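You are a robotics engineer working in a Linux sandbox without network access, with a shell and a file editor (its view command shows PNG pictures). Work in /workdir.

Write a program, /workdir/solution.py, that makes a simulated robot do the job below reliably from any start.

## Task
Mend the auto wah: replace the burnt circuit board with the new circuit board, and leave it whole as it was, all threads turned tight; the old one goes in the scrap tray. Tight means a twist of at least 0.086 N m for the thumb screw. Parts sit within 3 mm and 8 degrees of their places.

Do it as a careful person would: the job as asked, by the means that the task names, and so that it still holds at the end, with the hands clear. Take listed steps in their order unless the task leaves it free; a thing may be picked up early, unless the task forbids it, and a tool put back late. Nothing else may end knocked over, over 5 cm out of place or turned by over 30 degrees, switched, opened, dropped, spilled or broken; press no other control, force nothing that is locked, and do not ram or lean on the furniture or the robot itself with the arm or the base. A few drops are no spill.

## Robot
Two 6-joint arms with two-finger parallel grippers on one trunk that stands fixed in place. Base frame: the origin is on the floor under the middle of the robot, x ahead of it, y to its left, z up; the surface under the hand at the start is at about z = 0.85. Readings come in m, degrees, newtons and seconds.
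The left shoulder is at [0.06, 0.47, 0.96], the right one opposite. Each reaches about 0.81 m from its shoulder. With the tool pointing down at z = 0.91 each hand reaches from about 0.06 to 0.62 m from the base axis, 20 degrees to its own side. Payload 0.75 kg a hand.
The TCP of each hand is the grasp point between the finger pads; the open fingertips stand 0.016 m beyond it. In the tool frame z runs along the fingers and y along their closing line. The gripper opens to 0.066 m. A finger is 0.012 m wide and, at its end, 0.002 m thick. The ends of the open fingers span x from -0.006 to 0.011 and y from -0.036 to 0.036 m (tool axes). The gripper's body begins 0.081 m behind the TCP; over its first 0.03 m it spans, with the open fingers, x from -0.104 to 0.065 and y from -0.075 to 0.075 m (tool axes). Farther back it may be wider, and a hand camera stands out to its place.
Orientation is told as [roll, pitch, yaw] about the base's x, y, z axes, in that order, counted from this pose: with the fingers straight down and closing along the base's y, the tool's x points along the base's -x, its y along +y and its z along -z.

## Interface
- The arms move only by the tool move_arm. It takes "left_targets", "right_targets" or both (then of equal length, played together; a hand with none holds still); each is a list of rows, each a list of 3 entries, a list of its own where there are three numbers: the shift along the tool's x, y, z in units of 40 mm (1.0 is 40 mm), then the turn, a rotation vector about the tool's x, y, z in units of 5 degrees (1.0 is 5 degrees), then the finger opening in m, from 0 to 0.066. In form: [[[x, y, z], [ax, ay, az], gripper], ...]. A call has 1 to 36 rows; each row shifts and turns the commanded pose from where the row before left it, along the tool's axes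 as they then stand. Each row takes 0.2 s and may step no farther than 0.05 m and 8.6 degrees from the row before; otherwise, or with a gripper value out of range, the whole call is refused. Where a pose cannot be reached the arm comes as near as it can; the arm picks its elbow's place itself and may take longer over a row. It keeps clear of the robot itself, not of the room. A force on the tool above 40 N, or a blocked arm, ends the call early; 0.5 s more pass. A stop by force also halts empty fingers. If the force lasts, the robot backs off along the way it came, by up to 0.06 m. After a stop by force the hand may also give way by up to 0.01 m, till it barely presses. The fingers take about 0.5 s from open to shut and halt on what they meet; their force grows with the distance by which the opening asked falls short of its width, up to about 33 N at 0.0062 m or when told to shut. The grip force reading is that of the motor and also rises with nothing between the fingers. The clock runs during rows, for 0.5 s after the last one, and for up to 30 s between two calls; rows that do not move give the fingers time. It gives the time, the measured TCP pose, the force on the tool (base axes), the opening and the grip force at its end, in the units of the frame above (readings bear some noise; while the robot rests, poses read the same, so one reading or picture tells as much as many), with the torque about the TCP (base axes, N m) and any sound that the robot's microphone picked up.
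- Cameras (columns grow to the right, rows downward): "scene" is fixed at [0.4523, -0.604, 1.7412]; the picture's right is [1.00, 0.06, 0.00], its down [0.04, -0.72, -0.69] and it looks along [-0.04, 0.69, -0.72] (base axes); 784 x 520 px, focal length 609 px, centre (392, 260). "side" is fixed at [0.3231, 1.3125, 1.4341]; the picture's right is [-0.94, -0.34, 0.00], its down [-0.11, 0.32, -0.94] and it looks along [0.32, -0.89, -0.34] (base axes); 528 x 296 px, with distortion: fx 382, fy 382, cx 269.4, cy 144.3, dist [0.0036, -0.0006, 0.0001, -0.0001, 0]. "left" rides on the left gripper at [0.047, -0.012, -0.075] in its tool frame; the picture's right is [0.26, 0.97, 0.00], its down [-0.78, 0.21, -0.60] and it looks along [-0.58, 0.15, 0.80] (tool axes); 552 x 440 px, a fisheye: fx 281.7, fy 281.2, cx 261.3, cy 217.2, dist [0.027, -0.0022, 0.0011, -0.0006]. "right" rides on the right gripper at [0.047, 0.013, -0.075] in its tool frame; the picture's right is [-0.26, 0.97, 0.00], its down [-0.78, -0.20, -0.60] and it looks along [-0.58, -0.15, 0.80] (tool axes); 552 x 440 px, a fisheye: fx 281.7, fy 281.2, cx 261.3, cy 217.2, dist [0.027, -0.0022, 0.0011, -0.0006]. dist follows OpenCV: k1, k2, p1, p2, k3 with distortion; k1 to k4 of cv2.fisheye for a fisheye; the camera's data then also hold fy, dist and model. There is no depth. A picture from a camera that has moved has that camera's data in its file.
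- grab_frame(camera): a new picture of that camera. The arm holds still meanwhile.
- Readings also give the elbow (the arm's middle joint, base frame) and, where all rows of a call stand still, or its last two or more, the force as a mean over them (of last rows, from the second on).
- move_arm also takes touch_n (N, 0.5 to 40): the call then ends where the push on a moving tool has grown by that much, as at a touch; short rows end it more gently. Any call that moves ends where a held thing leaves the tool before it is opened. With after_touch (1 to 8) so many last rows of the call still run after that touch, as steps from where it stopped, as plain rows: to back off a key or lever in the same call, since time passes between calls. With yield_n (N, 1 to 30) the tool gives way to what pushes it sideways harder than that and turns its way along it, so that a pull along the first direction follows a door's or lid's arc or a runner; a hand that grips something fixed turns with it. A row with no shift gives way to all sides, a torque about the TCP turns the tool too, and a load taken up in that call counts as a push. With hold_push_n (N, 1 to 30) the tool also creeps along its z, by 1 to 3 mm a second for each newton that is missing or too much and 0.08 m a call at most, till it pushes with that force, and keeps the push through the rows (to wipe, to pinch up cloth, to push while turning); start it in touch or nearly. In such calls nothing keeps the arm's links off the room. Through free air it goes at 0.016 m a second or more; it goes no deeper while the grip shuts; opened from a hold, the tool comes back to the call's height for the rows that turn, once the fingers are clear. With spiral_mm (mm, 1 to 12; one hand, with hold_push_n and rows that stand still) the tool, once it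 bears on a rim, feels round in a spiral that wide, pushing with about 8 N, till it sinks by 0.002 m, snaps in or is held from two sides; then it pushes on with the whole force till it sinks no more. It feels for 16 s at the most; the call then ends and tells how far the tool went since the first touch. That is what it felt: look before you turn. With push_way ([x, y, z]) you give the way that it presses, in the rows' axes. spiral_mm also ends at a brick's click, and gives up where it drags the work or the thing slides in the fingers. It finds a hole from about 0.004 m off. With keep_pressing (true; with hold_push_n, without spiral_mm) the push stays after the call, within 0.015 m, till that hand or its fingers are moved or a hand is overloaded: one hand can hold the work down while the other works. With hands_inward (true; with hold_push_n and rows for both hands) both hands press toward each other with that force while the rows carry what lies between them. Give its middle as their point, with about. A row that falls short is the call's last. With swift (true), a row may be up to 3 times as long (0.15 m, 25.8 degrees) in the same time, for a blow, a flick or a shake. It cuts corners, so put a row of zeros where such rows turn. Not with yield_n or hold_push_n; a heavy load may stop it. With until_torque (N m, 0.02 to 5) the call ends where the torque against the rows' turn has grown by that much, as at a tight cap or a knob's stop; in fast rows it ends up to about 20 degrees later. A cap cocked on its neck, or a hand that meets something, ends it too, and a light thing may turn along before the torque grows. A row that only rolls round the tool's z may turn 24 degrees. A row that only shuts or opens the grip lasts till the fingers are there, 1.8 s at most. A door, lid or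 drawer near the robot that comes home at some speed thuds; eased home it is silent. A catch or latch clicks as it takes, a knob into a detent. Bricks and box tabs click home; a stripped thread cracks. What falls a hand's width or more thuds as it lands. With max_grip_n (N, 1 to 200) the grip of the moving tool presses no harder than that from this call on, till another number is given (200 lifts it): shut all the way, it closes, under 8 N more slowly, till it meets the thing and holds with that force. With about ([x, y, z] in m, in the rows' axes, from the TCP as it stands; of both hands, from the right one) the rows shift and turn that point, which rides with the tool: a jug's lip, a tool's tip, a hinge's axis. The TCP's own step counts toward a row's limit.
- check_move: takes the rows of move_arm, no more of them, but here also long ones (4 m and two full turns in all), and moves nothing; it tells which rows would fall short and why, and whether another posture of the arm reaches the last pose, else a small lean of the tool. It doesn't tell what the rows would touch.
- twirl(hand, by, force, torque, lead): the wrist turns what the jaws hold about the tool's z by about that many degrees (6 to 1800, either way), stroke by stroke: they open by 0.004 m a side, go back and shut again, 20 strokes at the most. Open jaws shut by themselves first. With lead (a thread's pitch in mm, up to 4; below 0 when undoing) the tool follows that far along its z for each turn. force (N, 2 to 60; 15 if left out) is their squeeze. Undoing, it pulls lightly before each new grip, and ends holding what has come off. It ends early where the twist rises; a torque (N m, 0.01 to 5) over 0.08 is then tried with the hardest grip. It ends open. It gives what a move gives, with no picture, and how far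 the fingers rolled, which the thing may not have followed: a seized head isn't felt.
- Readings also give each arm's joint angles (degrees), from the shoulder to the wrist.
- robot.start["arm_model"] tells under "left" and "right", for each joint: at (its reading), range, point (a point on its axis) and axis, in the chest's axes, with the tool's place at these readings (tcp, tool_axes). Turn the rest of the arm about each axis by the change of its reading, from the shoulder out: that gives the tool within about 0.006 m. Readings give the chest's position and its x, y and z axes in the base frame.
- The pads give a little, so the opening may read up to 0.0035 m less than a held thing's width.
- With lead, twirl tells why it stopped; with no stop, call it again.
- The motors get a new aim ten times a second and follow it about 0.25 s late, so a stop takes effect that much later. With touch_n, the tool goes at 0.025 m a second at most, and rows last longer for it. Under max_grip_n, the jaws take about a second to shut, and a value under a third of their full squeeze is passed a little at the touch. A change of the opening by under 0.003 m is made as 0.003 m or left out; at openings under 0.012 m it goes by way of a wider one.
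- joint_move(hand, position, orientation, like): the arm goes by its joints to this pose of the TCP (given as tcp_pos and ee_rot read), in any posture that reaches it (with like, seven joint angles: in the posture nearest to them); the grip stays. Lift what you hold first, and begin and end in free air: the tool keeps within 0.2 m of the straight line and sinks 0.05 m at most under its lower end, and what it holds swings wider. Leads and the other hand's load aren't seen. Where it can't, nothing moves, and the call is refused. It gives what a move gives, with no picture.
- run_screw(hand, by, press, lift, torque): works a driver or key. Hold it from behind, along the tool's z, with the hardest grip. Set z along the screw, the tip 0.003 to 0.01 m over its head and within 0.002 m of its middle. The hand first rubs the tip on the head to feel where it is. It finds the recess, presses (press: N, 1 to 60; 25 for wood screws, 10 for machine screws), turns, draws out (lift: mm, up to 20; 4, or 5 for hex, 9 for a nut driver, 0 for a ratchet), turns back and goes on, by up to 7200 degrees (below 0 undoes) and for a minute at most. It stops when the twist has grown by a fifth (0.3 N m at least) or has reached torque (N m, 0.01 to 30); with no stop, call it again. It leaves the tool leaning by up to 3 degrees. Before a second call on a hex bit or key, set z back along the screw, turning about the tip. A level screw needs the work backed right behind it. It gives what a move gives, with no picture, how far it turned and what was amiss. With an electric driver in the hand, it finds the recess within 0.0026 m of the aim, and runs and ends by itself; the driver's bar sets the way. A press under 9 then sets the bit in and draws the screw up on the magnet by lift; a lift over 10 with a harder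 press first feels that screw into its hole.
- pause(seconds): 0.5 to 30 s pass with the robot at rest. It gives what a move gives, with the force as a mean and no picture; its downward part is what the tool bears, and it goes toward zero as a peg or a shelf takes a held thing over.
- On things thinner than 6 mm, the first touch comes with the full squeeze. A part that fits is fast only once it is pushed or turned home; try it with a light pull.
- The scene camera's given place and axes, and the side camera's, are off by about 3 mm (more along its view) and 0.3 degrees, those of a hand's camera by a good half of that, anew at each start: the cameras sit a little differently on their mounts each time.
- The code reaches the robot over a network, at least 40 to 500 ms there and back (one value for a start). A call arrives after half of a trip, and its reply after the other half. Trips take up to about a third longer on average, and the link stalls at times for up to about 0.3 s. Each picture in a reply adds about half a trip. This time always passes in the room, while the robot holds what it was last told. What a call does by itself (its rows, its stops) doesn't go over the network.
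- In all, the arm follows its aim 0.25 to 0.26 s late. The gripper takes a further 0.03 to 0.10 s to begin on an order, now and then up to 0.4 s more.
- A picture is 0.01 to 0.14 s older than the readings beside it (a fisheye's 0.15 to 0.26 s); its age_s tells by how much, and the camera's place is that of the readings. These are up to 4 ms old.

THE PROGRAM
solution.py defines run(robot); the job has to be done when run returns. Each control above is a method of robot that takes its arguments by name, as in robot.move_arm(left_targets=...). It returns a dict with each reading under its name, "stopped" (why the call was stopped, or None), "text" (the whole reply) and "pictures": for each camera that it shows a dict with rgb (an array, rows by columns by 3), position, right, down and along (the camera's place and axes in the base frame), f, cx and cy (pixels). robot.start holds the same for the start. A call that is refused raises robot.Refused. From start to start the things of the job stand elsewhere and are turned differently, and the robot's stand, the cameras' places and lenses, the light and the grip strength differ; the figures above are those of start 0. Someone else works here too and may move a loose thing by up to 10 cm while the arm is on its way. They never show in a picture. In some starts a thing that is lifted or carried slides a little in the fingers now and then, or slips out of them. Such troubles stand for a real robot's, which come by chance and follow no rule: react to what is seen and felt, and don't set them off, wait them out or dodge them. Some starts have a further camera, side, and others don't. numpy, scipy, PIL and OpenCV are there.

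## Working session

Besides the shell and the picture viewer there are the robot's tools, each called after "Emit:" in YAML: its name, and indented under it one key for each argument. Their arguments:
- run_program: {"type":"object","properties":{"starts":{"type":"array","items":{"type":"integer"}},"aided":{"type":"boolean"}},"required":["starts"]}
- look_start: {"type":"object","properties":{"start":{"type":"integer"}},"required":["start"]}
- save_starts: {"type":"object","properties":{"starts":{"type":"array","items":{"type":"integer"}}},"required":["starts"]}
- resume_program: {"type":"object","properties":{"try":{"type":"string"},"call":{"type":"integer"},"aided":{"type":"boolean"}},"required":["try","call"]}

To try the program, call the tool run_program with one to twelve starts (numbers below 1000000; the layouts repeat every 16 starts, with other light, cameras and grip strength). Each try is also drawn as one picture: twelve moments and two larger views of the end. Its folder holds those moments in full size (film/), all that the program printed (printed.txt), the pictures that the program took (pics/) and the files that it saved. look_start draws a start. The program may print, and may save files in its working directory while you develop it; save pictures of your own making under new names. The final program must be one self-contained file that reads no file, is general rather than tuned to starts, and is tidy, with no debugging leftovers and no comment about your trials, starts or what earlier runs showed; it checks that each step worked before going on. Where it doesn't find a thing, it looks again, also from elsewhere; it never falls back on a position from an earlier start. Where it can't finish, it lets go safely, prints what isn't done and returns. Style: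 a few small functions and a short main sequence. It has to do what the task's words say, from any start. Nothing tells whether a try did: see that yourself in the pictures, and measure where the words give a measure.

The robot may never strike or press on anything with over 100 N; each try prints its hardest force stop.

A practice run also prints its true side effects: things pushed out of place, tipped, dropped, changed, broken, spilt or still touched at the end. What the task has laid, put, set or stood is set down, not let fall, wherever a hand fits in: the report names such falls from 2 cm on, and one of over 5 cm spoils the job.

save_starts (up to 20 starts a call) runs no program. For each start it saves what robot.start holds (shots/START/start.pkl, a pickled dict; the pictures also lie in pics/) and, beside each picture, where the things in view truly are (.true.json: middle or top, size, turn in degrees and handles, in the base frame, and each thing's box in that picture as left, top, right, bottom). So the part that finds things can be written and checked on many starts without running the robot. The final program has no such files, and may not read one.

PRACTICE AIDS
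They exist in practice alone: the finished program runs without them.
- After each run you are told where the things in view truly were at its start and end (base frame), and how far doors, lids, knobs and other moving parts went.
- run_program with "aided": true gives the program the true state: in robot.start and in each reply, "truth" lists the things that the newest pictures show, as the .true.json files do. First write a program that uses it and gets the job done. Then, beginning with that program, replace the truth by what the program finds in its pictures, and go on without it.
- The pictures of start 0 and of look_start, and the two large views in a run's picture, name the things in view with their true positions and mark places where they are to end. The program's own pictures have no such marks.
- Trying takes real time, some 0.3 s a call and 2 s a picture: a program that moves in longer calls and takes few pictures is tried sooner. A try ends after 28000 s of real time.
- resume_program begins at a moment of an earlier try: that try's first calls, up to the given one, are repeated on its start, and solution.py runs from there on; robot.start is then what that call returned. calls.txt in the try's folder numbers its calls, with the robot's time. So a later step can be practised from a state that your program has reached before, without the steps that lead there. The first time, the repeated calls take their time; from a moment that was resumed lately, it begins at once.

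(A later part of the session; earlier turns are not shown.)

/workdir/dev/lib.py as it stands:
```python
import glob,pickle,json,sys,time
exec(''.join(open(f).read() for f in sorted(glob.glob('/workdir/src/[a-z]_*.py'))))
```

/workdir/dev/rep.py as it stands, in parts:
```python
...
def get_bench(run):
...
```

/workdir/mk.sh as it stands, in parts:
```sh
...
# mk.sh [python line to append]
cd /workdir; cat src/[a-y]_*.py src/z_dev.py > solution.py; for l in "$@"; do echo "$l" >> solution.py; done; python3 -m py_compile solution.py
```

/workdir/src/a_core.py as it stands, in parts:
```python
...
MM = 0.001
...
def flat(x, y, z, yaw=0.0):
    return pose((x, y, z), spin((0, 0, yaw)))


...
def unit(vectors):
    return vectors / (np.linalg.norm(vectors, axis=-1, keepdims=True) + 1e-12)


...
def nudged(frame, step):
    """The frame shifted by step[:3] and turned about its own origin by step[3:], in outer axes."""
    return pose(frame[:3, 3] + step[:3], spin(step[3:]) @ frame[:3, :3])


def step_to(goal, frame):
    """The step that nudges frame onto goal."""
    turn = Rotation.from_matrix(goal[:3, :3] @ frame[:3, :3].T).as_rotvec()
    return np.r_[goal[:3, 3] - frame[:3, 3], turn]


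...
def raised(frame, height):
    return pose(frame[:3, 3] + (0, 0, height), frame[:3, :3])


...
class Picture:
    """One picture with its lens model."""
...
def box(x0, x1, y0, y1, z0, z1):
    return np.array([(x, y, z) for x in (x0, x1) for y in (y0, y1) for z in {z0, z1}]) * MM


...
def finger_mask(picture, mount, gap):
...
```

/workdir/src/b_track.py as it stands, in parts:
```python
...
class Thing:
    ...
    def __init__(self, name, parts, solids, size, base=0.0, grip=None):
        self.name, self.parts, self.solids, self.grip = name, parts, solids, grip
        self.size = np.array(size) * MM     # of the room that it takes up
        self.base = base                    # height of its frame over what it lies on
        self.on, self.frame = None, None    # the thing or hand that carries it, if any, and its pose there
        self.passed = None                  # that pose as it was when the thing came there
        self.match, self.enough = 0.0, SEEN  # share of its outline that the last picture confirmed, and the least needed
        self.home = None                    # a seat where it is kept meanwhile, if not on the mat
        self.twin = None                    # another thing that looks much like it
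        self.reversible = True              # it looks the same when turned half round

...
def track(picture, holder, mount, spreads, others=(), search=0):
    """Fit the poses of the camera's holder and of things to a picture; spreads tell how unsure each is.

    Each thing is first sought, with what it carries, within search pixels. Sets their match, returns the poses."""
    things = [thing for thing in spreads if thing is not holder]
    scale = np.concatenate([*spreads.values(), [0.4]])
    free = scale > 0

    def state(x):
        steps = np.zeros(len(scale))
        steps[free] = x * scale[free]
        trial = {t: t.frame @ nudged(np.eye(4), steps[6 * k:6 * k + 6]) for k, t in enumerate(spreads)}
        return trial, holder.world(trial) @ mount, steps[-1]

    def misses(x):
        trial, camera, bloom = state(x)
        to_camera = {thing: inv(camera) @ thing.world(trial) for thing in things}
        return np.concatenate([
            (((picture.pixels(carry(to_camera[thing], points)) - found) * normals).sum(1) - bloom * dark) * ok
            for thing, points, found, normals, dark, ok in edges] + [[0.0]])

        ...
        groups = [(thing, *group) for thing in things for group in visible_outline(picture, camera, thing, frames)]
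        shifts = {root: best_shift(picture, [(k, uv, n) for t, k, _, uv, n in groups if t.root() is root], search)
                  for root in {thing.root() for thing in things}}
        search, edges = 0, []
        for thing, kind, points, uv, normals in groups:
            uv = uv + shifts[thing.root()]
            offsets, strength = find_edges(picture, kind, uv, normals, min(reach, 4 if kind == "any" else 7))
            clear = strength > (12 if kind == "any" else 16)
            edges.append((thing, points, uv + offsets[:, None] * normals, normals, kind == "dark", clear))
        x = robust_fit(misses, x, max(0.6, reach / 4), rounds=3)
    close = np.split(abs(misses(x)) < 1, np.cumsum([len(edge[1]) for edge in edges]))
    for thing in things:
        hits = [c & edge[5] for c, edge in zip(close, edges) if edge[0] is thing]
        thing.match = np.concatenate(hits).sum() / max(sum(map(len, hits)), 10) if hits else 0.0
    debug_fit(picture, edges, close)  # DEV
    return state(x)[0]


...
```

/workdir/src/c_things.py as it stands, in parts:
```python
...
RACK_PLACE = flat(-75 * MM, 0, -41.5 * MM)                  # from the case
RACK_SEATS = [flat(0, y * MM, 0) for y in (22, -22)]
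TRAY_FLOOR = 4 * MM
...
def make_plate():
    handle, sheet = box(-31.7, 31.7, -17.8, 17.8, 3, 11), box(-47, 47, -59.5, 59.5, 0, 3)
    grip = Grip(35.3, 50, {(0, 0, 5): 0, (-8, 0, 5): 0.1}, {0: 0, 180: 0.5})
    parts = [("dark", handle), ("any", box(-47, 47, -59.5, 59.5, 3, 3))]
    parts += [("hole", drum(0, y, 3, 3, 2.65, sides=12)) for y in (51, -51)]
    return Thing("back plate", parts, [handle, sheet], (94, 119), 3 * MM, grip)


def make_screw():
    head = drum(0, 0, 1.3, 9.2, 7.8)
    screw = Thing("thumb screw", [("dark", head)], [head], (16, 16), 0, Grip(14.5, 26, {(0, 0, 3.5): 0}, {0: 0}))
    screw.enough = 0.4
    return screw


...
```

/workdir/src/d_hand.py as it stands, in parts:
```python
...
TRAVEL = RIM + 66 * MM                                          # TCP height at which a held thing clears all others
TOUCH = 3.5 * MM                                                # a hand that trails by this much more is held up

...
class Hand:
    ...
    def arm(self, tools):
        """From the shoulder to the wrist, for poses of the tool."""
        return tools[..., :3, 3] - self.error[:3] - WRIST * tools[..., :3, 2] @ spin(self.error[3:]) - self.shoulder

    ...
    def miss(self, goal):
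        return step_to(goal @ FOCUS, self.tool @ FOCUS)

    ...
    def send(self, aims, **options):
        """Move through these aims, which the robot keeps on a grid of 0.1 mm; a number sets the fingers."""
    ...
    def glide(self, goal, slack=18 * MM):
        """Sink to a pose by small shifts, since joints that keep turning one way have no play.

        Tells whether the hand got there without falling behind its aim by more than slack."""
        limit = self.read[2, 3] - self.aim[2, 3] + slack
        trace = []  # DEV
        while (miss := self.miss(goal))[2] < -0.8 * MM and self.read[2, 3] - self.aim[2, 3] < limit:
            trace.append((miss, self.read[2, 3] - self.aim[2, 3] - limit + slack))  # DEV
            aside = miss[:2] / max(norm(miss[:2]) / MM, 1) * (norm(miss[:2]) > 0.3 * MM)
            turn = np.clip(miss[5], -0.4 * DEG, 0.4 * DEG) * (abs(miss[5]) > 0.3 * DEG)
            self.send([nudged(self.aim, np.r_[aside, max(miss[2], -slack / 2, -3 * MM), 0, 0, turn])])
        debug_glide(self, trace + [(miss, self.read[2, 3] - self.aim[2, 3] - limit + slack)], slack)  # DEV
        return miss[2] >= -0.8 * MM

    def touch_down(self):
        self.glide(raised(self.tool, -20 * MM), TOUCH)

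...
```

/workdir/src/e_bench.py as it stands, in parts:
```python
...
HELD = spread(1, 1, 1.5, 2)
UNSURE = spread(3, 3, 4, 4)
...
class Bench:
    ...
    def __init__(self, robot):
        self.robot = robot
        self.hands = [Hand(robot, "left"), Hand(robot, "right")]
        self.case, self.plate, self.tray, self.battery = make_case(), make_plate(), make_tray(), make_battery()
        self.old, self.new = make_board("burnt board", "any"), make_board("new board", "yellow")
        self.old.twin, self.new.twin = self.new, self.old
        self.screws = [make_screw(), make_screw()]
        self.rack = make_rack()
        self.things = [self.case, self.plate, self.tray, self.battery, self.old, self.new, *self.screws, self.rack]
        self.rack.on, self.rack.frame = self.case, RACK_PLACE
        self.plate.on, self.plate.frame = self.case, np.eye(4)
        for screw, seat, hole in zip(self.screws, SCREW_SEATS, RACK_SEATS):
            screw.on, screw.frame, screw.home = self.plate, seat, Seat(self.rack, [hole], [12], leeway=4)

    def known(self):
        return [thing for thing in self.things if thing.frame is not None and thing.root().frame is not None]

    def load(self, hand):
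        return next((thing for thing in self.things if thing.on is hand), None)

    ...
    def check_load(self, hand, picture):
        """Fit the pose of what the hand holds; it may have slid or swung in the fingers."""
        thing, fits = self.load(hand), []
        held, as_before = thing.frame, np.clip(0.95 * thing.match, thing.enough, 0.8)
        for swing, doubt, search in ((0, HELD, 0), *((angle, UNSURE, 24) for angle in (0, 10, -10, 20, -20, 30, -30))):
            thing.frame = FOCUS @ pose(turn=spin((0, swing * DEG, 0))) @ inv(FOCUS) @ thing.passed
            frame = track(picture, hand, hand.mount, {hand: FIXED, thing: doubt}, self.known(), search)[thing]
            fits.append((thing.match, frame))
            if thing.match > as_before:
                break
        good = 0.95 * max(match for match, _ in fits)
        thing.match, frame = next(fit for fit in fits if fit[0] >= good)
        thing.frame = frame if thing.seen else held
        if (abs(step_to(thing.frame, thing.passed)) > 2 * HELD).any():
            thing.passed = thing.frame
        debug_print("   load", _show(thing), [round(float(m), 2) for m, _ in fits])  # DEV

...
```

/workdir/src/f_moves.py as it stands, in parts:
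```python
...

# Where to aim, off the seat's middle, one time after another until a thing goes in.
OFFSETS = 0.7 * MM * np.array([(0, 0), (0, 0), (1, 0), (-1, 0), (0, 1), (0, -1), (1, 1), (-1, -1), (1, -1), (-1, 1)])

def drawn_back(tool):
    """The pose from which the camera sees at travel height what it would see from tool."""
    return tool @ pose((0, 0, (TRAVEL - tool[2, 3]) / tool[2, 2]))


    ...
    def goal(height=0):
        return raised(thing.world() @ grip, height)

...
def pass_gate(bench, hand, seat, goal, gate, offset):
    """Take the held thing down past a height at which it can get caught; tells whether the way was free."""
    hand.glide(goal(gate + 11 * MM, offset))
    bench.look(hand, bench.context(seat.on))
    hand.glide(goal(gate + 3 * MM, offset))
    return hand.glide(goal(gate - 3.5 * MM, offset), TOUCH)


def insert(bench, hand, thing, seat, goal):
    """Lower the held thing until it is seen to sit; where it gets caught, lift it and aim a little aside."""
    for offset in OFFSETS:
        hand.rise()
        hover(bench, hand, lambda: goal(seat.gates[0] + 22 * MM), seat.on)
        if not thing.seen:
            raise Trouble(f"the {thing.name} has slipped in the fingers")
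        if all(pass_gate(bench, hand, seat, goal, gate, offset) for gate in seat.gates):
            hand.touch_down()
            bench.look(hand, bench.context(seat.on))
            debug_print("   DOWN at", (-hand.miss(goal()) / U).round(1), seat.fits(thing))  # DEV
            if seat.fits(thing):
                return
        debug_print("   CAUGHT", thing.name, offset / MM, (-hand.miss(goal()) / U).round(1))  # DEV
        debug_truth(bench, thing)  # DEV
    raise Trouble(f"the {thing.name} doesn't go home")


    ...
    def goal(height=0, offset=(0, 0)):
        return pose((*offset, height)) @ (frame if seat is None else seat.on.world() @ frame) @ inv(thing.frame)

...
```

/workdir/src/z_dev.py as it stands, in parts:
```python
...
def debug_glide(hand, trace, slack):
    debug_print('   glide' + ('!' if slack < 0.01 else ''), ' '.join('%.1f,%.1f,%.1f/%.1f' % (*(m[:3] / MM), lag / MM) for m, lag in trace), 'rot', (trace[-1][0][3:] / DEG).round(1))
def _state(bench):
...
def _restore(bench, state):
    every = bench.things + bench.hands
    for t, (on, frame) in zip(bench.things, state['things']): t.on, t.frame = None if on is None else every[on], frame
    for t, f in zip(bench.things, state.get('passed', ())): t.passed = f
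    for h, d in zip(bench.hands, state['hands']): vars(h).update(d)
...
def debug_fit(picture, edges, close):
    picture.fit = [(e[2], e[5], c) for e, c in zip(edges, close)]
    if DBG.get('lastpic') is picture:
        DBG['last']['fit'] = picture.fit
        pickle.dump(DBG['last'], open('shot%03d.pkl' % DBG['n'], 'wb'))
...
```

```bash
cd /workdir && cat > dev/ed.py <<'E'
def sub(path, old, new):
    path='/workdir/src/'+path
    s=open(path).read(); assert s.count(old)==1,(path,old,s.count(old))
    open(path,'w').write(s.replace(old,new))
def between(path, start, end, new):
    path='/workdir/src/'+path
    s=open(path).read()
    i=s.index(start); j=s.index(end,i) if end else len(s)
    open(path,'w').write(s[:i]+new+s[j:])
E
python3 - <<'E'
exec(open('/workdir/dev/ed.py').read())
sub('b_track.py','''        self.reversible = True  ''','''        self.turns_show = True              # its outline tells how it is turned
        self.reversible = True  ''')
sub('b_track.py','''    scale = np.concatenate([*spreads.values(), [0.4]])
''','''    scale = np.concatenate([*spreads.values(), [0.4]])
    for k, thing in enumerate(spreads):
        scale[6 * k + 3:6 * k + 6] *= thing is holder or thing.turns_show
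''')
between('b_track.py','''        hits = [c & edge[5]''','''    debug_fit(''','''        own = [(c, *edge[4:]) for c, edge in zip(close, edges) if edge[0] is thing]
        sought = sum(clear.sum() + (~clear).sum() * (0.5 if kind == "any" else 1) for _, kind, clear in own)
        thing.match = sum((c & clear).sum() for c, _, clear in own) / max(sought, 10)
''')
sub('b_track.py','normals, kind == "dark", clear))','normals, kind, clear))')
sub('b_track.py','''- bloom * dark) * ok
            for thing, points, found, normals, dark, ok in edges]''','''- bloom * (kind == "dark")) * ok
            for thing, points, found, normals, kind, ok in edges]''')
sub('c_things.py','handle, sheet = box(-31.7, 31.7, -17.8, 17.8, 3, 11), box(-47, 47, -59.5, 59.5, 0, 3)','handle, sheet = box(-31.7, 31.7, -17.8, 17.8, 3, 11), box(-48, 48, -60.5, 60.5, -1, 3)')
sub('c_things.py','screw.enough = 0.4','screw.enough, screw.turns_show = 0.4, False')
sub('c_things.py','flat(0, y * MM, 0) for y in (22, -22)]','flat(0, y * MM, -1 * MM) for y in (22, -22)]')
sub('e_bench.py','[hole], [12], leeway=4','[hole], [13], leeway=4')
sub('e_bench.py','''        for swing, doubt, search in ((0, HELD, 0), *((angle, UNSURE, 24) for angle in (0, 10, -10, 20, -20, 30, -30))):
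''','''        swings = (0, 10, -10, 20, -20, 30, -30) if thing.turns_show else (0,)
        for swing, doubt, search in ((0, HELD, 0), *((swing, UNSURE, 24) for swing in swings)):
''')
sub('d_hand.py','TOUCH = 3.5 * MM ','TOUCH = 4.5 * MM ')
sub('d_hand.py','''            self.send([nudged(self.aim, np.r_[aside, max(miss[2], -slack / 2, -3 * MM), 0, 0, turn])])
''','''            self.send([nudged(self.aim, np.r_[aside, max(miss[2], -slack / 2, -3 * MM), 0, 0, turn])])
            limit += max(aside @ unit(self.arm(goal)[:2]), 0) / 2   # reaching out lifts a shoulder that sticks
''')
sub('d_hand.py','self.glide(raised(self.tool, -20 * MM), TOUCH)','self.glide(raised(self.tool, -20 * MM), 1.2 * TOUCH)')
between('f_moves.py','# Where to aim','def drawn_back','''# Where to aim, off a seat's middle and in thirds of its leeway, one time after another until a thing goes in.
OFFSETS = [(0, 0), (0, 0), (1, 0), (-1, 0), (0, 1), (0, -1), (1, 1), (-1, -1), (1, -1), (-1, 1), (2, 0), (-2, 0)]


''')
sub('f_moves.py','    for offset in OFFSETS:','    for offset in np.array(OFFSETS) * seat.leeway / 3:')
sub('f_moves.py','goal(gate + 3 * MM, offset)','goal(gate + 2 * MM, offset)')
sub('z_dev.py',"if slack < 0.01 else","if slack < 0.012 else")
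E
cat > dev/t2.py <<'E'
exec(open('/workdir/dev/rep.py').read())
for run,i in (('024_start9',1),('024_start9',3),('024_start9',4),('024_start5',1)):
    b,h,p,sp,s=load(run,i)
    poses=track(p,h,h.mount,{h:UNSURE,**sp},b.known(),s['search'])
    print(run,i,[(t.name,round(t.match,2),(poses[t][:3,3]/MM).round(1)) for t in sp],step_to(poses[h],h.read)/U)
E
python3 dev/t2.py; python3 dev/t_plan.py | cut -c1-100; ./mk.sh "MAX_TROUBLES=4"
```

```text
024_start9 1 [('back plate', np.float64(0.69), array([0., 0., 0.])), ('case', 0.0, array([368.4, 177.1, 908. ]))] [-0.4458 -0.5467 -1.4907 -1.7613 -0.4     4.0397]
024_start9 3 [('back plate', np.float64(0.76), array([0., 0., 0.])), ('case', 0.0, array([366.9, 175.1, 908. ]))] [-0.5829 -0.7332  0.8913 -3.388   0.485   6.7944]
024_start9 4 [('thumb screw', np.float64(1.0), array([ 0. , 51. ,  3.1])), ('back plate', np.float64(0.91), array([0., 0., 0.]))] [ 0.2572  0.9462  3.5525 -5.7465  2.4207  7.0453]
024_start5 1 [('back plate', np.float64(0.94), array([0., 0., 0.])), ('case', 0.0, array([411.4,  19.7, 908. ]))] [ 0.106   0.0642  0.6402 -0.3904  0.3839  3.3346]
0 [(0.0, [0.0, -1.0], 0), (0.96, [-2.0, 1.0], 0), (0.89, [-3.0, 8.0], 0)] lthumb> lthumb> lback lbat
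1 [(0.0, [3.0, 3.0], 0), (0.79, [3.0, 4.0], -1), (0.9, [3.0, -6.0], -1)] lthumb> lthumb> lback lbatt
2 [(0.0, [-2.0, -11.0], 0), (0.87, [-2.0, -5.0], 0), (0.85, [-3.0, 7.0], 0)] lthumb> lthumb> lback l
3 [(0.0, [8.0, -3.0], 0), (0.61, [5.0, 0.0], 0), (0.94, [10.0, 13.0], 0)] lthumb> lthumb> lback lbat
4 [(0.0, [4.0, -4.0], 0), (0.91, [5.0, -2.0], 0), (0.92, [1.0, 5.0], 1)] lthumb> lthumb> lback lbatt
5 [(0.0, [4.0, 1.0], 0), (0.95, [5.0, 4.0], 0), (0.88, [3.0, 7.0], 0)] lthumb> rthumb> lback lbatter
6 [(0.0, [-2.0, -2.0], 0), (0.88, [-1.0, 2.0], 0), (0.9, [-5.0, 8.0], 1)] lthumb> rthumb> lback rbat
7 [(0.0, [-2.0, 7.0], 0), (0.84, [-2.0, 5.0], 0), (0.85, [-1.0, 2.0], 0)] lthumb> lthumb> lback lbat
8 [(0.0, [6.0, -8.0], 0), (0.91, [3.0, -4.0], 0), (0.92, [3.0, 8.0], 0)] lthumb> lthumb> lback lbatt
9 [(0.0, [-3.0, -7.0], 0), (0.78, [-3.0, -3.0], 0), (0.94, [-2.0, 6.0], 0)] lthumb> lthumb> lback lb
10 [(0.0, [6.0, -0.0], 0), (0.9, [7.0, 4.0], 0), (0.92, [6.0, 13.0], 0)] lthumb> rthumb> lback lbatt
11 [(0.0, [3.0, -11.0], 0), (0.9, [3.0, -7.0], 0), (0.9, [1.0, 6.0], 1)] lthumb> lthumb> lback lbatt
12 [(0.0, [6.0, -10.0], 0), (0.86, [4.0, -5.0], 0), (0.93, [-0.0, 1.0], 1)] lthumb> lthumb> lback lb
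13 [(0.0, [1.0, -12.0], 0), (0.96, [-1.0, -9.0], 0), (0.92, [0.0, -6.0], 0)] lthumb> rthumb> rback r
14 [(0.0, [3.0, -1.0], 0), (0.87, [1.0, 2.0], 0), (0.92, [-1.0, 6.0], 0)] lthumb> lthumb> lback lbat
15 [(0.0, [-2.0, -1.0], 0), (0.88, [-4.0, 2.0], 0), (0.92, [-10.0, 5.0], 0)] lthumb> lthumb> lback l
```

```bash
cd /workdir && grep LOOK runs/024_start9/log.txt | cut -c1-110 | head -14; cat > dev/t3.py <<'E'
exec(open('/workdir/dev/rep.py').read())
import re
def load_old(run,i):
    b=get_bench(run); s=pickle.load(open(f'/workdir/runs/{run}/shot{i:03d}.pkl','rb')); st=s['state']
    if len(st['things'])==8: st=dict(things=[(None if on is None else on+(on>=8),f) for on,f in st['things']]+[(0,RACK_PLACE)],hands=st['hands'])
    _restore(b,st); h=b.hands[s['cam']=='right']
    p=Picture({**s['pic'],'rgb':cv2.imdecode(s['pic']['rgb'],1)}); p.hidden=finger_mask(p,h.mount,h.gap)
    return b,h,p,{b.things[k]:v for k,v in s['spreads']},s
if __name__=='__main__':
  for run in sorted(os.listdir('/workdir/runs')):
    if run[:3] not in('019','022','024'): continue
    t=open(f'/workdir/runs/{run}/log.txt').read()
    L=[(int(m[1]),m[2],np.array(m[3].split(),float)) for m in re.finditer(r'LOOK (\d+) #\d+ (\w+) \[([^\]]*)\]',t)]
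    for n,side,e in L[:2]:
        b,h,p,sp,s=load_old(run,n)
        if h.error.any(): continue
        later=[x[2] for x in L if x[1]==side][1:7]
        out=[]
        c0=b.case.frame
        for k in range(3):
            poses=track(p,h,h.mount,{h:UNSURE,**sp},b.known(),s['search'] if k==0 else 0)
            h.error=step_to(poses[h],h.read); b.case.frame=poses[b.case]
            out.append('%.2f %s'%(b.plate.match,(h.error/U)[3:].round(1)))
        print(run,side,' | '.join(out),' later',later[-1][3:] if later else '')
E
python3 dev/t3.py
```

```text
   LOOK 1 #7 left [-0.4 -0.5 -1.  -2.  -0.1  4.1] plate 0.59 [0.0, 0.0, 0.0] [0.0, 0.0, 0.0] | case 0.97 [368.
   LOOK 3 #17 left [-0.6 -0.7  0.9 -2.8  0.   6.7] plate 0.67 [0.0, 0.0, 0.0] [0.0, 0.0, 0.0] | case 0.97 [367
   LOOK 4 #21 left [-1.8 -0.6  4.9 -4.5  0.6  7. ] screw 1.00 [0.0, 51.0, 3.7] [0.0, 0.0, 0.0] | plate 0.78 [0
   LOOK 5 #24 left [-1.2  1.   3.9 -4.9  0.7  7.5] screw 0.97 [0.0, 51.0, 3.6] [0.0, 0.0, 0.0] | plate 0.79 [0
   LOOK 6 #28 left [-1.4  1.   2.9 -4.9  1.   7.5] screw 0.97 [0.0, 51.0, 3.3] [0.0, 0.0, 0.0] | plate 0.82 [0
   LOOK 7 #38 left [-2.1  0.8  2.9 -5.3  1.4  8. ] screw 0.91 [0.0, 51.0, 5.0] [0.0, 0.0, 0.0] | plate 0.68 [0
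   LOOK 8 #50 left [-2.6  1.1  2.1 -5.5  1.7  7.7] screw 0.94 [0.0, 51.0, 5.7] [0.0, 0.0, 0.0] | plate 0.77 [0
   LOOK 9 #62 left [-2.   1.3  2.  -5.6  1.9  7.7] screw 0.91 [0.0, 51.0, 6.2] [0.0, 0.0, 0.0] | plate 0.78 [0
   LOOK 10 #74 left [-2.1  1.3  1.8 -5.7  2.1  7.5] screw 0.91 [0.0, 51.0, 6.1] [0.0, 0.0, 0.0] | plate 0.95 [
   LOOK 11 #87 left [-1.9  1.1  1.8 -5.6  2.3  7.6] screw 0.97 [0.0, 51.0, 6.5] [0.0, 0.0, 0.0] | plate 0.95 [
   LOOK 12 #99 left [-1.6  1.4  2.  -5.6  2.4  7.4] screw 0.84 [0.0, 51.0, 7.1] [0.0, 0.0, 0.0] | plate 0.97 [
   LOOK 13 #112 left [-1.7  1.3  1.9 -5.5  2.4  7.6] screw 0.88 [0.0, 51.0, 7.3] [0.0, 0.0, 0.0] | plate 0.95 
   LOOK 14 #125 left [-1.2  0.8  2.2 -5.7  2.6  6.9] screw 0.97 [0.0, 51.0, 7.7] [0.0, 0.0, 0.0] | plate 0.90 
   LOOK 15 #129 left [-1.2  1.   1.9 -5.6  2.6  7.2] screw 1.00 [0.0, 51.0, 7.4] [0.0, 0.0, 0.0] | plate 0.98 
019_start0 left 0.81 [ 2.1 -3.3  1.9] | 0.81 [ 2.1 -3.4  1.9] | 0.80 [ 2.  -3.3  1.9]  later [ 0.2 -0.9  2.1]
019_start10 left 0.95 [-1.4  1.1 -1.5] | 0.95 [-1.5  1.2 -1.5] | 0.95 [-1.5  1.2 -1.5]  later [-2.1  1.8 -0.8]
019_start10 right 0.90 [ 0.3 -0.3 -0.5] | 0.91 [ 0.3 -0.2 -0.5] | 0.90 [ 0.3 -0.2 -0.5]  later [-0.1 -0.4 -0.3]
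019_start11 left 0.92 [ 0.7 -0.1 -2.2] | 0.92 [ 0.7 -0.1 -2.2] | 0.92 [ 0.7 -0.1 -2.2]  later [ 1.6  0.2 -2.4]
019_start13 right 0.92 [-3.6 -0.2  0.7] | 0.93 [-3.6 -0.2  0.7] | 0.93 [-3.6 -0.2  0.7]  later [-3.5 -0.4  1.4]
019_start13 left 0.97 [-2.   0.4  2. ] | 0.97 [-2.   0.4  2. ] | 0.95 [-2.   0.4  2. ]  later [-1.9  0.1  2.1]
019_start15 left 0.90 [ 1.1  0.1 -3. ] | 0.90 [ 1.1  0.1 -3. ] | 0.90 [ 1.1  0.1 -3. ]  later [ 1.9  0.2 -3.2]
019_start2 left 0.93 [-0.3  0.1 -6.7] | 0.93 [-0.3  0.1 -6.7] | 0.93 [-0.3  0.1 -6.7]  later [-0.2  0.6 -6.3]
019_start3 left 0.96 [ 1.5 -2.3 -1.4] | 0.96 [ 1.5 -2.3 -1.4] | 0.96 [ 1.5 -2.3 -1.4]  later [ 1.7 -1.7 -2.1]
019_start5 left 0.85 [ 1.5 -1.   3.4] | 0.86 [ 1.5 -1.   3.4] | 0.86 [ 1.5 -1.   3.4]  later [0.  0.2 3.3]
019_start5 right 1.00 [ 1.5 -2.6  1.2] | 1.00 [ 1.4 -2.7  1.2] | 1.00 [ 1.4 -2.6  1.2]  later [ 1.1 -3.   1.4]
019_start6 right 0.91 [-2.5 -3.5  0.2] | 0.91 [-2.5 -3.5  0.2] | 0.91 [-2.5 -3.5  0.2]  later [-2.8 -3.2  1.2]
019_start6 left 0.93 [ 2.  -0.6 -0.5] | 0.93 [ 2.  -0.6 -0.5] | 0.93 [ 2.  -0.6 -0.5]  later [ 2.2 -0.4 -1. ]
019_start9 left 0.68 [-2.2 -0.3  4. ] | 0.68 [-2.  -0.4  4. ] | 0.68 [-2.  -0.4  4. ]  later [-5.   1.6  5.7]
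022_start13 right 0.92 [-3.6 -0.1  0.7] | 0.92 [-3.6 -0.1  0.7] | 0.92 [-3.6 -0.1  0.7]  later 
022_start13 left 0.97 [-2.   0.4  1.9] | 0.94 [-2.1  0.4  1.9] | 0.94 [-2.1  0.4  1.9]  later [-2.  -0.   2.1]
022_start3 left 0.95 [ 1.5 -2.4 -1.4] | 0.96 [ 1.5 -2.4 -1.4] | 0.95 [ 1.5 -2.4 -1.4]  later [ 1.7 -1.8 -2.1]
022_start5 left 0.86 [ 1.4 -1.   3.4] | 0.87 [ 1.4 -1.   3.4] | 0.86 [ 1.4 -1.   3.4]  later [0.1 0.1 3.4]
022_start5 right 0.99 [ 1.7 -2.6  1.2] | 0.99 [ 1.6 -2.6  1.2] | 0.99 [ 1.6 -2.6  1.2]  later 
022_start9 left 0.68 [-2.5 -0.2  4. ] | 0.69 [-2.4 -0.3  4. ] | 0.68 [-2.4 -0.3  4. ]  later [-5.1  2.3  5.2]
024_start13 right 0.95 [-3.5 -0.2  0.6] | 0.94 [-3.5 -0.2  0.6] | 0.94 [-3.6 -0.2  0.6]  later 
024_start13 left 0.92 [-1.9  0.4  2. ] | 0.92 [-1.9  0.4  2. ] | 0.94 [-1.9  0.4  2. ]  later [-1.9  0.1  2.1]
024_start5 left 0.94 [-0.4  0.4  3.3] | 0.94 [-0.4  0.4  3.3] | 0.94 [-0.4  0.4  3.3]  later [0.2 0.3 3.3]
024_start5 right 0.99 [ 1.5 -2.6  1.2] | 0.99 [ 1.5 -2.6  1.2] | 0.99 [ 1.5 -2.6  1.2]  later 
024_start9 left 0.69 [-1.8 -0.4  4. ] | 0.69 [-1.7 -0.5  4.1] | 0.69 [-1.7 -0.5  4.1]  later [-5.5  1.7  7.7]
```

```bash
cd /workdir && wc -l src/*.py && cat mk.sh && cat src/a_core.py src/b_track.py
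```

```text
  245 src/a_core.py
  158 src/b_track.py
   86 src/c_things.py
  227 src/d_hand.py
  179 src/e_bench.py
  198 src/f_moves.py
   86 src/g_job.py
  103 src/z_dev.py
 1282 total
#!/bin/bash
# mk.sh [python line to append]
cd /workdir; cat src/[a-y]_*.py src/z_dev.py > solution.py; for l in "$@"; do echo "$l" >> solution.py; done; python3 -m py_compile solution.py
"""Replace the burnt circuit board of the auto wah."""
import cv2
import numpy as np
from scipy.spatial.transform import Rotation

MM = 0.001
DEG = np.pi / 180
TIP = 0.016                                  # fingertips beyond the TCP
WIDE = 0.066                                 # fingers fully open
POINT_DOWN = np.diag([-1.0, 1.0, -1.0])


class Trouble(Exception):
    """A step could not be done."""


# ---------------------------------------------------------------- poses (4 x 4 matrices)

def pose(place=(0, 0, 0), turn=np.eye(3)):
    matrix = np.eye(4)
    matrix[:3, :3], matrix[:3, 3] = turn, place
    return matrix


def spin(vector):
    return cv2.Rodrigues(np.asarray(vector, float))[0]


def flat(x, y, z, yaw=0.0):
    return pose((x, y, z), spin((0, 0, yaw)))


def yaw_of(frame):
    return np.arctan2(frame[1, 0], frame[0, 0])


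def wrap(angle):
    return (angle + np.pi) % (2 * np.pi) - np.pi


def unit(vectors):
    return vectors / (np.linalg.norm(vectors, axis=-1, keepdims=True) + 1e-12)


def carry(frame, points):
    return np.asarray(points) @ frame[:3, :3].T + frame[:3, 3]


def nudged(frame, step):
    """The frame shifted by step[:3] and turned about its own origin by step[3:], in outer axes."""
    return pose(frame[:3, 3] + step[:3], spin(step[3:]) @ frame[:3, :3])


def step_to(goal, frame):
    """The step that nudges frame onto goal."""
    turn = Rotation.from_matrix(goal[:3, :3] @ frame[:3, :3].T).as_rotvec()
    return np.r_[goal[:3, 3] - frame[:3, 3], turn]


def line(start, end, pace):
    """Poses on the straight way from start to end, a row apart."""
    step = step_to(end, start)
    count = int(max(norm(step[:3]) / pace, norm(step[3:]) / (8 * DEG))) + 1
    return [nudged(start, step * (k + 1) / count) for k in range(count)]


def raised(frame, height):
    return pose(frame[:3, 3] + (0, 0, height), frame[:3, :3])


inv = np.linalg.inv
norm = np.linalg.norm


# ---------------------------------------------------------------- cameras

class Picture:
    """One picture with its lens model."""

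    def __init__(self, data):
        self.rgb = cv2.GaussianBlur(data["rgb"].astype(np.float32), (0, 0), 0.7)
        self.focal = np.array([data["f"], data.get("fy", data["f"])])
        self.centre = np.array([data["cx"], data["cy"]])
        self.fisheye = data["dist"] if data.get("model") == "fisheye" else None
        u, _, v = np.linalg.svd(np.array([data["right"], data["down"], data["along"]]).T)
        self.frame = pose(data["position"], u @ v)
        self.hidden = np.zeros(self.rgb.shape[:2], bool)

    def pixels(self, points):
        """Pixels of points given in the camera's axes."""
        if self.fisheye is None:
            return self.centre + self.focal * points[..., :2] / np.maximum(points[..., 2:], 1e-3)
        radius = np.hypot(points[..., 0], points[..., 1]) + 1e-12
        angle = np.arctan2(radius, points[..., 2])
        bent = angle * np.polyval([*self.fisheye[::-1], 1], np.minimum(angle, 1.4) ** 2)
        return self.centre + self.focal * points[..., :2] * (bent / radius)[..., None]

    def shows(self, uv):
        height, width = self.hidden.shape
        inside = ((uv > 3) & (uv < (width - 4, height - 4))).all(-1)
        if self.fisheye is not None:
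            inside &= norm(uv - self.centre, axis=-1) < 1.04 * self.focal[0]
        at = np.clip(np.rint(uv), 0, (width - 1, height - 1)).astype(int)
        return inside & ~self.hidden[at[..., 1], at[..., 0]]

    def sample(self, uv):
        """Colours at a 2-D array of pixels."""
        uv = uv.astype(np.float32)
        return cv2.remap(self.rgb, uv[..., 0], uv[..., 1], cv2.INTER_LINEAR, borderMode=cv2.BORDER_REPLICATE)


# How much a colour looks like each kind of surface; "any" takes every change of colour for an edge.
LIKENESS = {
    "dark": lambda c: -c.max(-1),
    "hole": lambda c: -c.mean(-1),
    "finger": lambda c: -np.minimum(c.max(-1), 150),
    "green": lambda c: 1.5 * (c[..., 1] - c[..., 0]),
    "yellow": lambda c: c[..., 0] - c[..., 2],
    "blue": lambda c: 2 * (c[..., 2] - c[..., 1]),
    "red": lambda c: c[..., 0] - c[..., 1],
}


def contrast(kind, inner, outer):
    return norm(inner - outer, axis=-1) if kind == "any" else LIKENESS[kind](inner) - LIKENESS[kind](outer)


def find_edges(picture, kind, uv, normals, reach):
    """Offsets along the outward normals of the best edges, and their contrast."""
    along = np.arange(-reach - 1.5, reach + 1.6, 0.5)
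    colours = picture.sample(uv[:, None] + along[:, None] * normals[:, None])
    along = along[2:-2]
    rise = contrast(kind, colours[:, :-4], colours[:, 4:])
    best = 1 + np.argmax((rise * np.exp(-0.35 * (along / reach) ** 2))[:, 1:-1], axis=1)
    before, peak, after = (rise[np.arange(len(uv)), best + k] for k in (-1, 0, 1))
    between = 0.5 * (before - after) / np.minimum(before - 2 * peak + after, -1e-6)
    return along[best] + 0.5 * np.clip(between, -1, 1), peak


def robust_fit(misses, x, scale, rounds=4):
    """Gauss-Newton on pixel misses with a Cauchy loss; x is in units of its own prior spread."""
    for _ in range(rounds):
        miss = misses(x)
        slope = np.array([(misses(x + 1e-3 * e) - miss) / 1e-3 for e in np.eye(len(x))]).T
        weight = 1 / (1 + (miss / scale) ** 2) / max(scale, 1.0) ** 2
        x = x - np.linalg.solve(slope.T @ (slope * weight[:, None]) + np.eye(len(x)), slope.T @ (weight * miss) + x)
    return x


# ---------------------------------------------------------------- shapes

def box(x0, x1, y0, y1, z0, z1):
    return np.array([(x, y, z) for x in (x0, x1) for y in (y0, y1) for z in {z0, z1}]) * MM


def drum(x, y, z0, z1, radius, sides=28):
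    angles = np.arange(sides) * 2 * np.pi / sides
    return np.array([(x + radius * np.cos(a), y + radius * np.sin(a), z) for a in angles for z in {z0, z1}]) * MM


def outline(body, eye, spacing=3 * MM, trim=2 * MM):
    """Points on the outline of a convex body seen from eye, and the outline's direction there."""
    rays = body - eye
    axis = unit(rays.mean(0))
    across = unit(np.cross(axis, (0.3, 0.9, 0.1)))
    seen = np.c_[rays @ across, rays @ np.cross(axis, across)] / np.maximum(rays @ axis, 1e-3)[:, None]
    ring = body[cv2.convexHull((seen * 1000).astype(np.float32), returnPoints=False).ravel()]
    points, ways = [], []
    for a, b in zip(ring, np.roll(ring, -1, 0)):
        length = norm(b - a)
        count = int((length - 2 * trim) / spacing) + 1
        parts = np.linspace(trim / length, 1 - trim / length, count) if count > 1 else [0.5]
        points += [a + (b - a) * part for part in parts]
        ways += [(b - a) / length] * len(parts)
    return np.array(points), np.array(ways)


def behind(points, eye, solid):
    """Which points the bounding box of a solid hides from eye."""
    rays = points - eye + 1e-12
    ends = np.array([(solid.min(0) + 0.3 * MM - eye) / rays, (solid.max(0) - 0.3 * MM - eye) / rays])
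    enter, leave = ends.min(0).max(1), ends.max(0).min(1)
    return (enter < leave) & (enter < 0.995) & (leave > 0)


def finger_rim(gap, side):
    """The corners of a finger's outline, in the tool frame."""
    corners = np.array([(15.8, 17.1, -20), (8.4, 1.7, 16), (8.4, 0.1, 16), (-1.2, 0.1, 16), (-17.8, 4.8, -30)]) * MM
    return (corners + (0, gap / 2, 0)) * (1, side, 1)


def finger_mask(picture, mount, gap):
    mask = np.zeros(picture.hidden.shape, np.uint8)
    roots = np.array([(22, 30, -50), (22, 6, -50), (-28, 7, -58), (-28, 30, -58)]) * MM
    for side in (-1, 1):
        blade, hub = ((part + (0, gap / 2, 0)) * (1, side, 1) for part in (roots, box(0, 25.5, 3, 32, -70, -36)))
        for body in (np.vstack([finger_rim(gap, side), blade]), hub):
            points = np.linspace(body[:, None], body[None], 7).reshape(-1, 3)
            uv = picture.pixels(carry(inv(mount), points))
            cv2.fillConvexPoly(mask, cv2.convexHull(np.rint(uv).astype(np.int32)), 1)
    return cv2.dilate(mask, np.ones((9, 9), np.uint8)) > 0


def image_normals(picture, to_camera, points, ways):
    uv = picture.pixels(carry(to_camera, points))
    along = unit(picture.pixels(carry(to_camera, points + 0.1 * MM * ways)) - uv)
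    return uv, np.c_[along[:, 1], -along[:, 0]]


def best_shift(picture, groups, span):
    """The shift in pixels that lays outline points, given as (kind, uv, normals), on the clearest edges."""
    steps = np.arange(-span, span + 1, 2.0)
    shifts = np.stack(np.meshgrid(steps, steps), -1).reshape(-1, 2)
    score = -2e-4 * norm(shifts, axis=1) ** 2
    for kind, uv, normals in groups:
        at = uv + shifts[:, None]
        rise = contrast(kind, picture.sample(at - 2.5 * normals), picture.sample(at + 2.5 * normals))
        score += (np.clip(rise / 60, -0.5, 1) * picture.shows(at)).sum(1) * (0.3 if kind == "any" else 1)
    return shifts[np.argmax(score)]


def calibrate_mount(picture, mount, gap):
    """The camera's true place on the hand, from the outline of the open fingers; and how well it fits."""
    points, ways = [], []
    for side in (-1, 1):
        rim = finger_rim(gap, side)
        for k, first, last, count in ((0, 0.25, 0.95, 12), (2, 0.15, 0.85, 8), (3, 0.04, 0.8, 14)):
            points += list(rim[k] + np.linspace(first, last, count)[:, None] * (rim[k + 1] - rim[k]))
            ways += [-side * unit(rim[k + 1] - rim[k])] * count
    points, ways = np.array(points), np.array(ways)
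    spread = np.array([3 * MM] * 3 + [0.2 * DEG] * 3)
    x = np.zeros(6)
    uv, normals = image_normals(picture, inv(mount), points, ways)
    near_tip = points[:, 2] > 4 * MM
    shift = best_shift(picture, [("finger", uv[near_tip], normals[near_tip])], 24)
    for reach in (8, 5, 3, 2):
        uv, normals = image_normals(picture, inv(nudged(mount, x * spread)), points, ways)
        offsets, strength = find_edges(picture, "finger", uv + shift, normals, reach)
        found, shift = uv + shift + offsets[:, None] * normals, 0

        def misses(x):
            at = picture.pixels(carry(inv(nudged(mount, x * spread)), points))
            return ((at - found) * normals).sum(1) * (strength > 15)
        x = robust_fit(misses, x, max(0.6, reach / 4))
    return nudged(mount, x * spread), np.mean((abs(misses(x)) < 1) & (strength > 15))


# ---------------------------------------------------------------- finding and tracking things by their outlines

def spread(xy, z, tilt, yaw):
    """How unsure a pose is, from mm and degrees."""
    return np.array([xy * MM, xy * MM, z * MM, tilt * DEG, tilt * DEG, yaw * DEG])


FIXED = spread(0, 0, 0, 0)
SEEN = 0.6                                  # share of its outline by which a thing is recognised


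class Thing:
    """A rigid thing: convex parts as (kind of surface, corners), the solids that hide others, and its pose."""

    def __init__(self, name, parts, solids, size, base=0.0, grip=None):
        self.name, self.parts, self.solids, self.grip = name, parts, solids, grip
        self.size = np.array(size) * MM     # of the room that it takes up
        self.base = base                    # height of its frame over what it lies on
        self.on, self.frame = None, None    # the thing or hand that carries it, if any, and its pose there
        self.passed = None                  # that pose as it was when the thing came there
        self.match, self.enough = 0.0, SEEN  # share of its outline that the last picture confirmed, and the least needed
        self.home = None                    # a seat where it is kept meanwhile, if not on the mat
        self.twin = None                    # another thing that looks much like it
        self.turns_show = True              # its outline tells how it is turned
        self.reversible = True              # it looks the same when turned half round

    def world(self, trial={}):
        """Its pose in the base frame; trial may hold other poses for it and for its carriers."""
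        frame = trial.get(self, self.frame)
        return frame if self.on is None else self.on.world(trial) @ frame

    @property
    def seen(self):
        return self.match > self.enough

    def root(self):
        return self.on.root() if isinstance(self.on, Thing) else self

    def pass_to(self, carrier):
        self.on, self.frame = carrier, self.world() if carrier is None else inv(carrier.world()) @ self.world()
        self.passed = self.frame


def likely_poses(picture, camera, thing, near, span, count=4, grain=2 * MM, rim=50):
    """Level poses at near's height and within span of it where a top view shows the thing's outline best."""
    steps = np.arange(-int(span / grain) - rim, int(span / grain) + rim + 1) * grain
    grid = np.stack(np.meshgrid(steps, steps, [0.0], indexing="ij"), -1)[:, :, 0] + near[:3, 3]
    inner = len(steps) - 2 * rim
    yaws = np.arange(48) * np.pi / 24
    scores = np.zeros((len(yaws), inner, inner), np.float32)
    for kind, body in thing.parts:
        if np.ptp(body[:, :2], axis=0).min() < 12 * MM:
            continue
        uv = picture.pixels(carry(inv(camera), grid + (0, 0, body[:, 2].max())))
        view, seen = picture.sample(uv), picture.shows(uv).astype(np.uint8)
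        seen = cv2.erode(seen, np.ones((5, 5), np.uint8))
        rises = []
        for angle in yaws[::2]:
            dx, dy = 1.5 * np.cos(angle), 1.5 * np.sin(angle)
            sides = [cv2.warpAffine(view, np.array([[1, 0, k * dy], [0, 1, k * dx]]), seen.shape) for k in (1, -1)]
            rises.append((np.clip(contrast(kind, *sides) / 40, -0.5, 1) * seen * (0.4 if kind == "any" else 1)))
        points, ways = outline(body, np.array([0, 0, 9.0]), spacing=6 * MM)
        outward = np.arctan2(ways[:, 1], ways[:, 0]) + np.pi / 2
        for score, yaw in zip(scores, yaws):
            cells = np.rint(carry(flat(0, 0, 0, yaw), points)[:, :2] / grain).astype(int) + rim
            for (i, j), way in zip(cells, np.rint((outward + yaw) / yaws[2]).astype(int)):
                score += rises[way % len(rises)][i:i + inner, j:j + inner]
    for _ in range(count):
        k, i, j = np.unravel_index(np.argmax(scores), scores.shape)
        yield flat(*grid[i + rim, j + rim], yaws[k])
        scores[np.arange(k - 4, k + 5) % len(yaws), max(i - 8, 0):i + 9, max(j - 8, 0):j + 9] = 0


def visible_outline(picture, camera, thing, frames):
    """Per part: kind, outline points in the thing's axes, their pixels and outward normals."""
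    to_camera = inv(camera) @ frames[thing]
    eye = inv(to_camera)[:3, 3]
    for kind, body in thing.parts:
        if carry(to_camera, body)[:, 2].min() < 0.01:
            continue
        points, ways = outline(body, eye)
        uv, normals = image_normals(picture, to_camera, points, ways)
        seen = picture.shows(uv)
        for other, frame in frames.items():
            into = inv(frame) @ frames[thing]
            for solid in other.solids:
                if solid is not body:
                    seen &= ~behind(carry(into, points), carry(into, eye), solid)
        if seen.any():
            yield kind, points[seen], uv[seen], normals[seen]


def track(picture, holder, mount, spreads, others=(), search=0):
    """Fit the poses of the camera's holder and of things to a picture; spreads tell how unsure each is.

    Each thing is first sought, with what it carries, within search pixels. Sets their match, returns the poses."""
    things = [thing for thing in spreads if thing is not holder]
    scale = np.concatenate([*spreads.values(), [0.4]])
    for k, thing in enumerate(spreads):
        scale[6 * k + 3:6 * k + 6] *= thing is holder or thing.turns_show
    free = scale > 0

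    def state(x):
        steps = np.zeros(len(scale))
        steps[free] = x * scale[free]
        trial = {t: t.frame @ nudged(np.eye(4), steps[6 * k:6 * k + 6]) for k, t in enumerate(spreads)}
        return trial, holder.world(trial) @ mount, steps[-1]

    def misses(x):
        trial, camera, bloom = state(x)
        to_camera = {thing: inv(camera) @ thing.world(trial) for thing in things}
        return np.concatenate([
            (((picture.pixels(carry(to_camera[thing], points)) - found) * normals).sum(1) - bloom * (kind == "dark")) * ok
            for thing, points, found, normals, kind, ok in edges] + [[0.0]])

    x = np.zeros(free.sum())
    for reach in (7, 5, 3, 2, 2):
        trial, camera, _ = state(x)
        frames = {thing: thing.world(trial) for thing in (*things, *others)}
        groups = [(thing, *group) for thing in things for group in visible_outline(picture, camera, thing, frames)]
        shifts = {root: best_shift(picture, [(k, uv, n) for t, k, _, uv, n in groups if t.root() is root], search)
                  for root in {thing.root() for thing in things}}
        search, edges = 0, []
        for thing, kind, points, uv, normals in groups:
            uv = uv + shifts[thing.root()]
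            offsets, strength = find_edges(picture, kind, uv, normals, min(reach, 4 if kind == "any" else 7))
            clear = strength > (12 if kind == "any" else 16)
            edges.append((thing, points, uv + offsets[:, None] * normals, normals, kind, clear))
        x = robust_fit(misses, x, max(0.6, reach / 4), rounds=3)
    close = np.split(abs(misses(x)) < 1, np.cumsum([len(edge[1]) for edge in edges]))
    for thing in things:
        own = [(c, *edge[4:]) for c, edge in zip(close, edges) if edge[0] is thing]
        sought = sum(clear.sum() + (~clear).sum() * (0.5 if kind == "any" else 1) for _, kind, clear in own)
        thing.match = sum((c & clear).sum() for c, _, clear in own) / max(sought, 10)
    debug_fit(picture, edges, close)  # DEV
    return state(x)[0]


def search_for(picture, camera, thing, near, span, others, heights=(0,)):
    """Look for a thing round near, lying flat or askew at some heights; sets its pose if it is recognised."""
    holder = Thing("camera", [], [], ())
    holder.frame = pose(camera[:3, 3])
    before, thing.on, fits = (thing.on, thing.frame), None, [(0, near)]
    for height in heights:
        spreads = {holder: spread(0, 4, 1, 0), thing: spread(4, 8, 12, 5) if height else spread(4, 0, 0, 5)}
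        for thing.frame in likely_poses(picture, camera, thing, raised(near, height), span):
            frame = track(picture, holder, pose(turn=camera[:3, :3]), spreads, others)[thing]
            if thing.twin not in others or norm(step_to(frame, thing.twin.world())[:3]) > 30 * MM:
                fits.append((thing.match, frame))
    debug_print("   search", thing.name, [(round(float(m), 2), f[:3, 3].round(3).tolist(), round(yaw_of(f) / DEG)) for m, f in fits[1:]])  # DEV
    good = 0.85 * max(match for match, _ in fits)
    thing.match, frame = next(fit for fit in fits if fit[0] >= good)
    if thing.reversible and frame[:2, 0] @ near[:2, 0] < 0:
        frame = frame @ flat(0, 0, 0, np.pi)
    thing.on, thing.frame = (None, frame) if thing.match > SEEN else before
    return thing.match > SEEN
```

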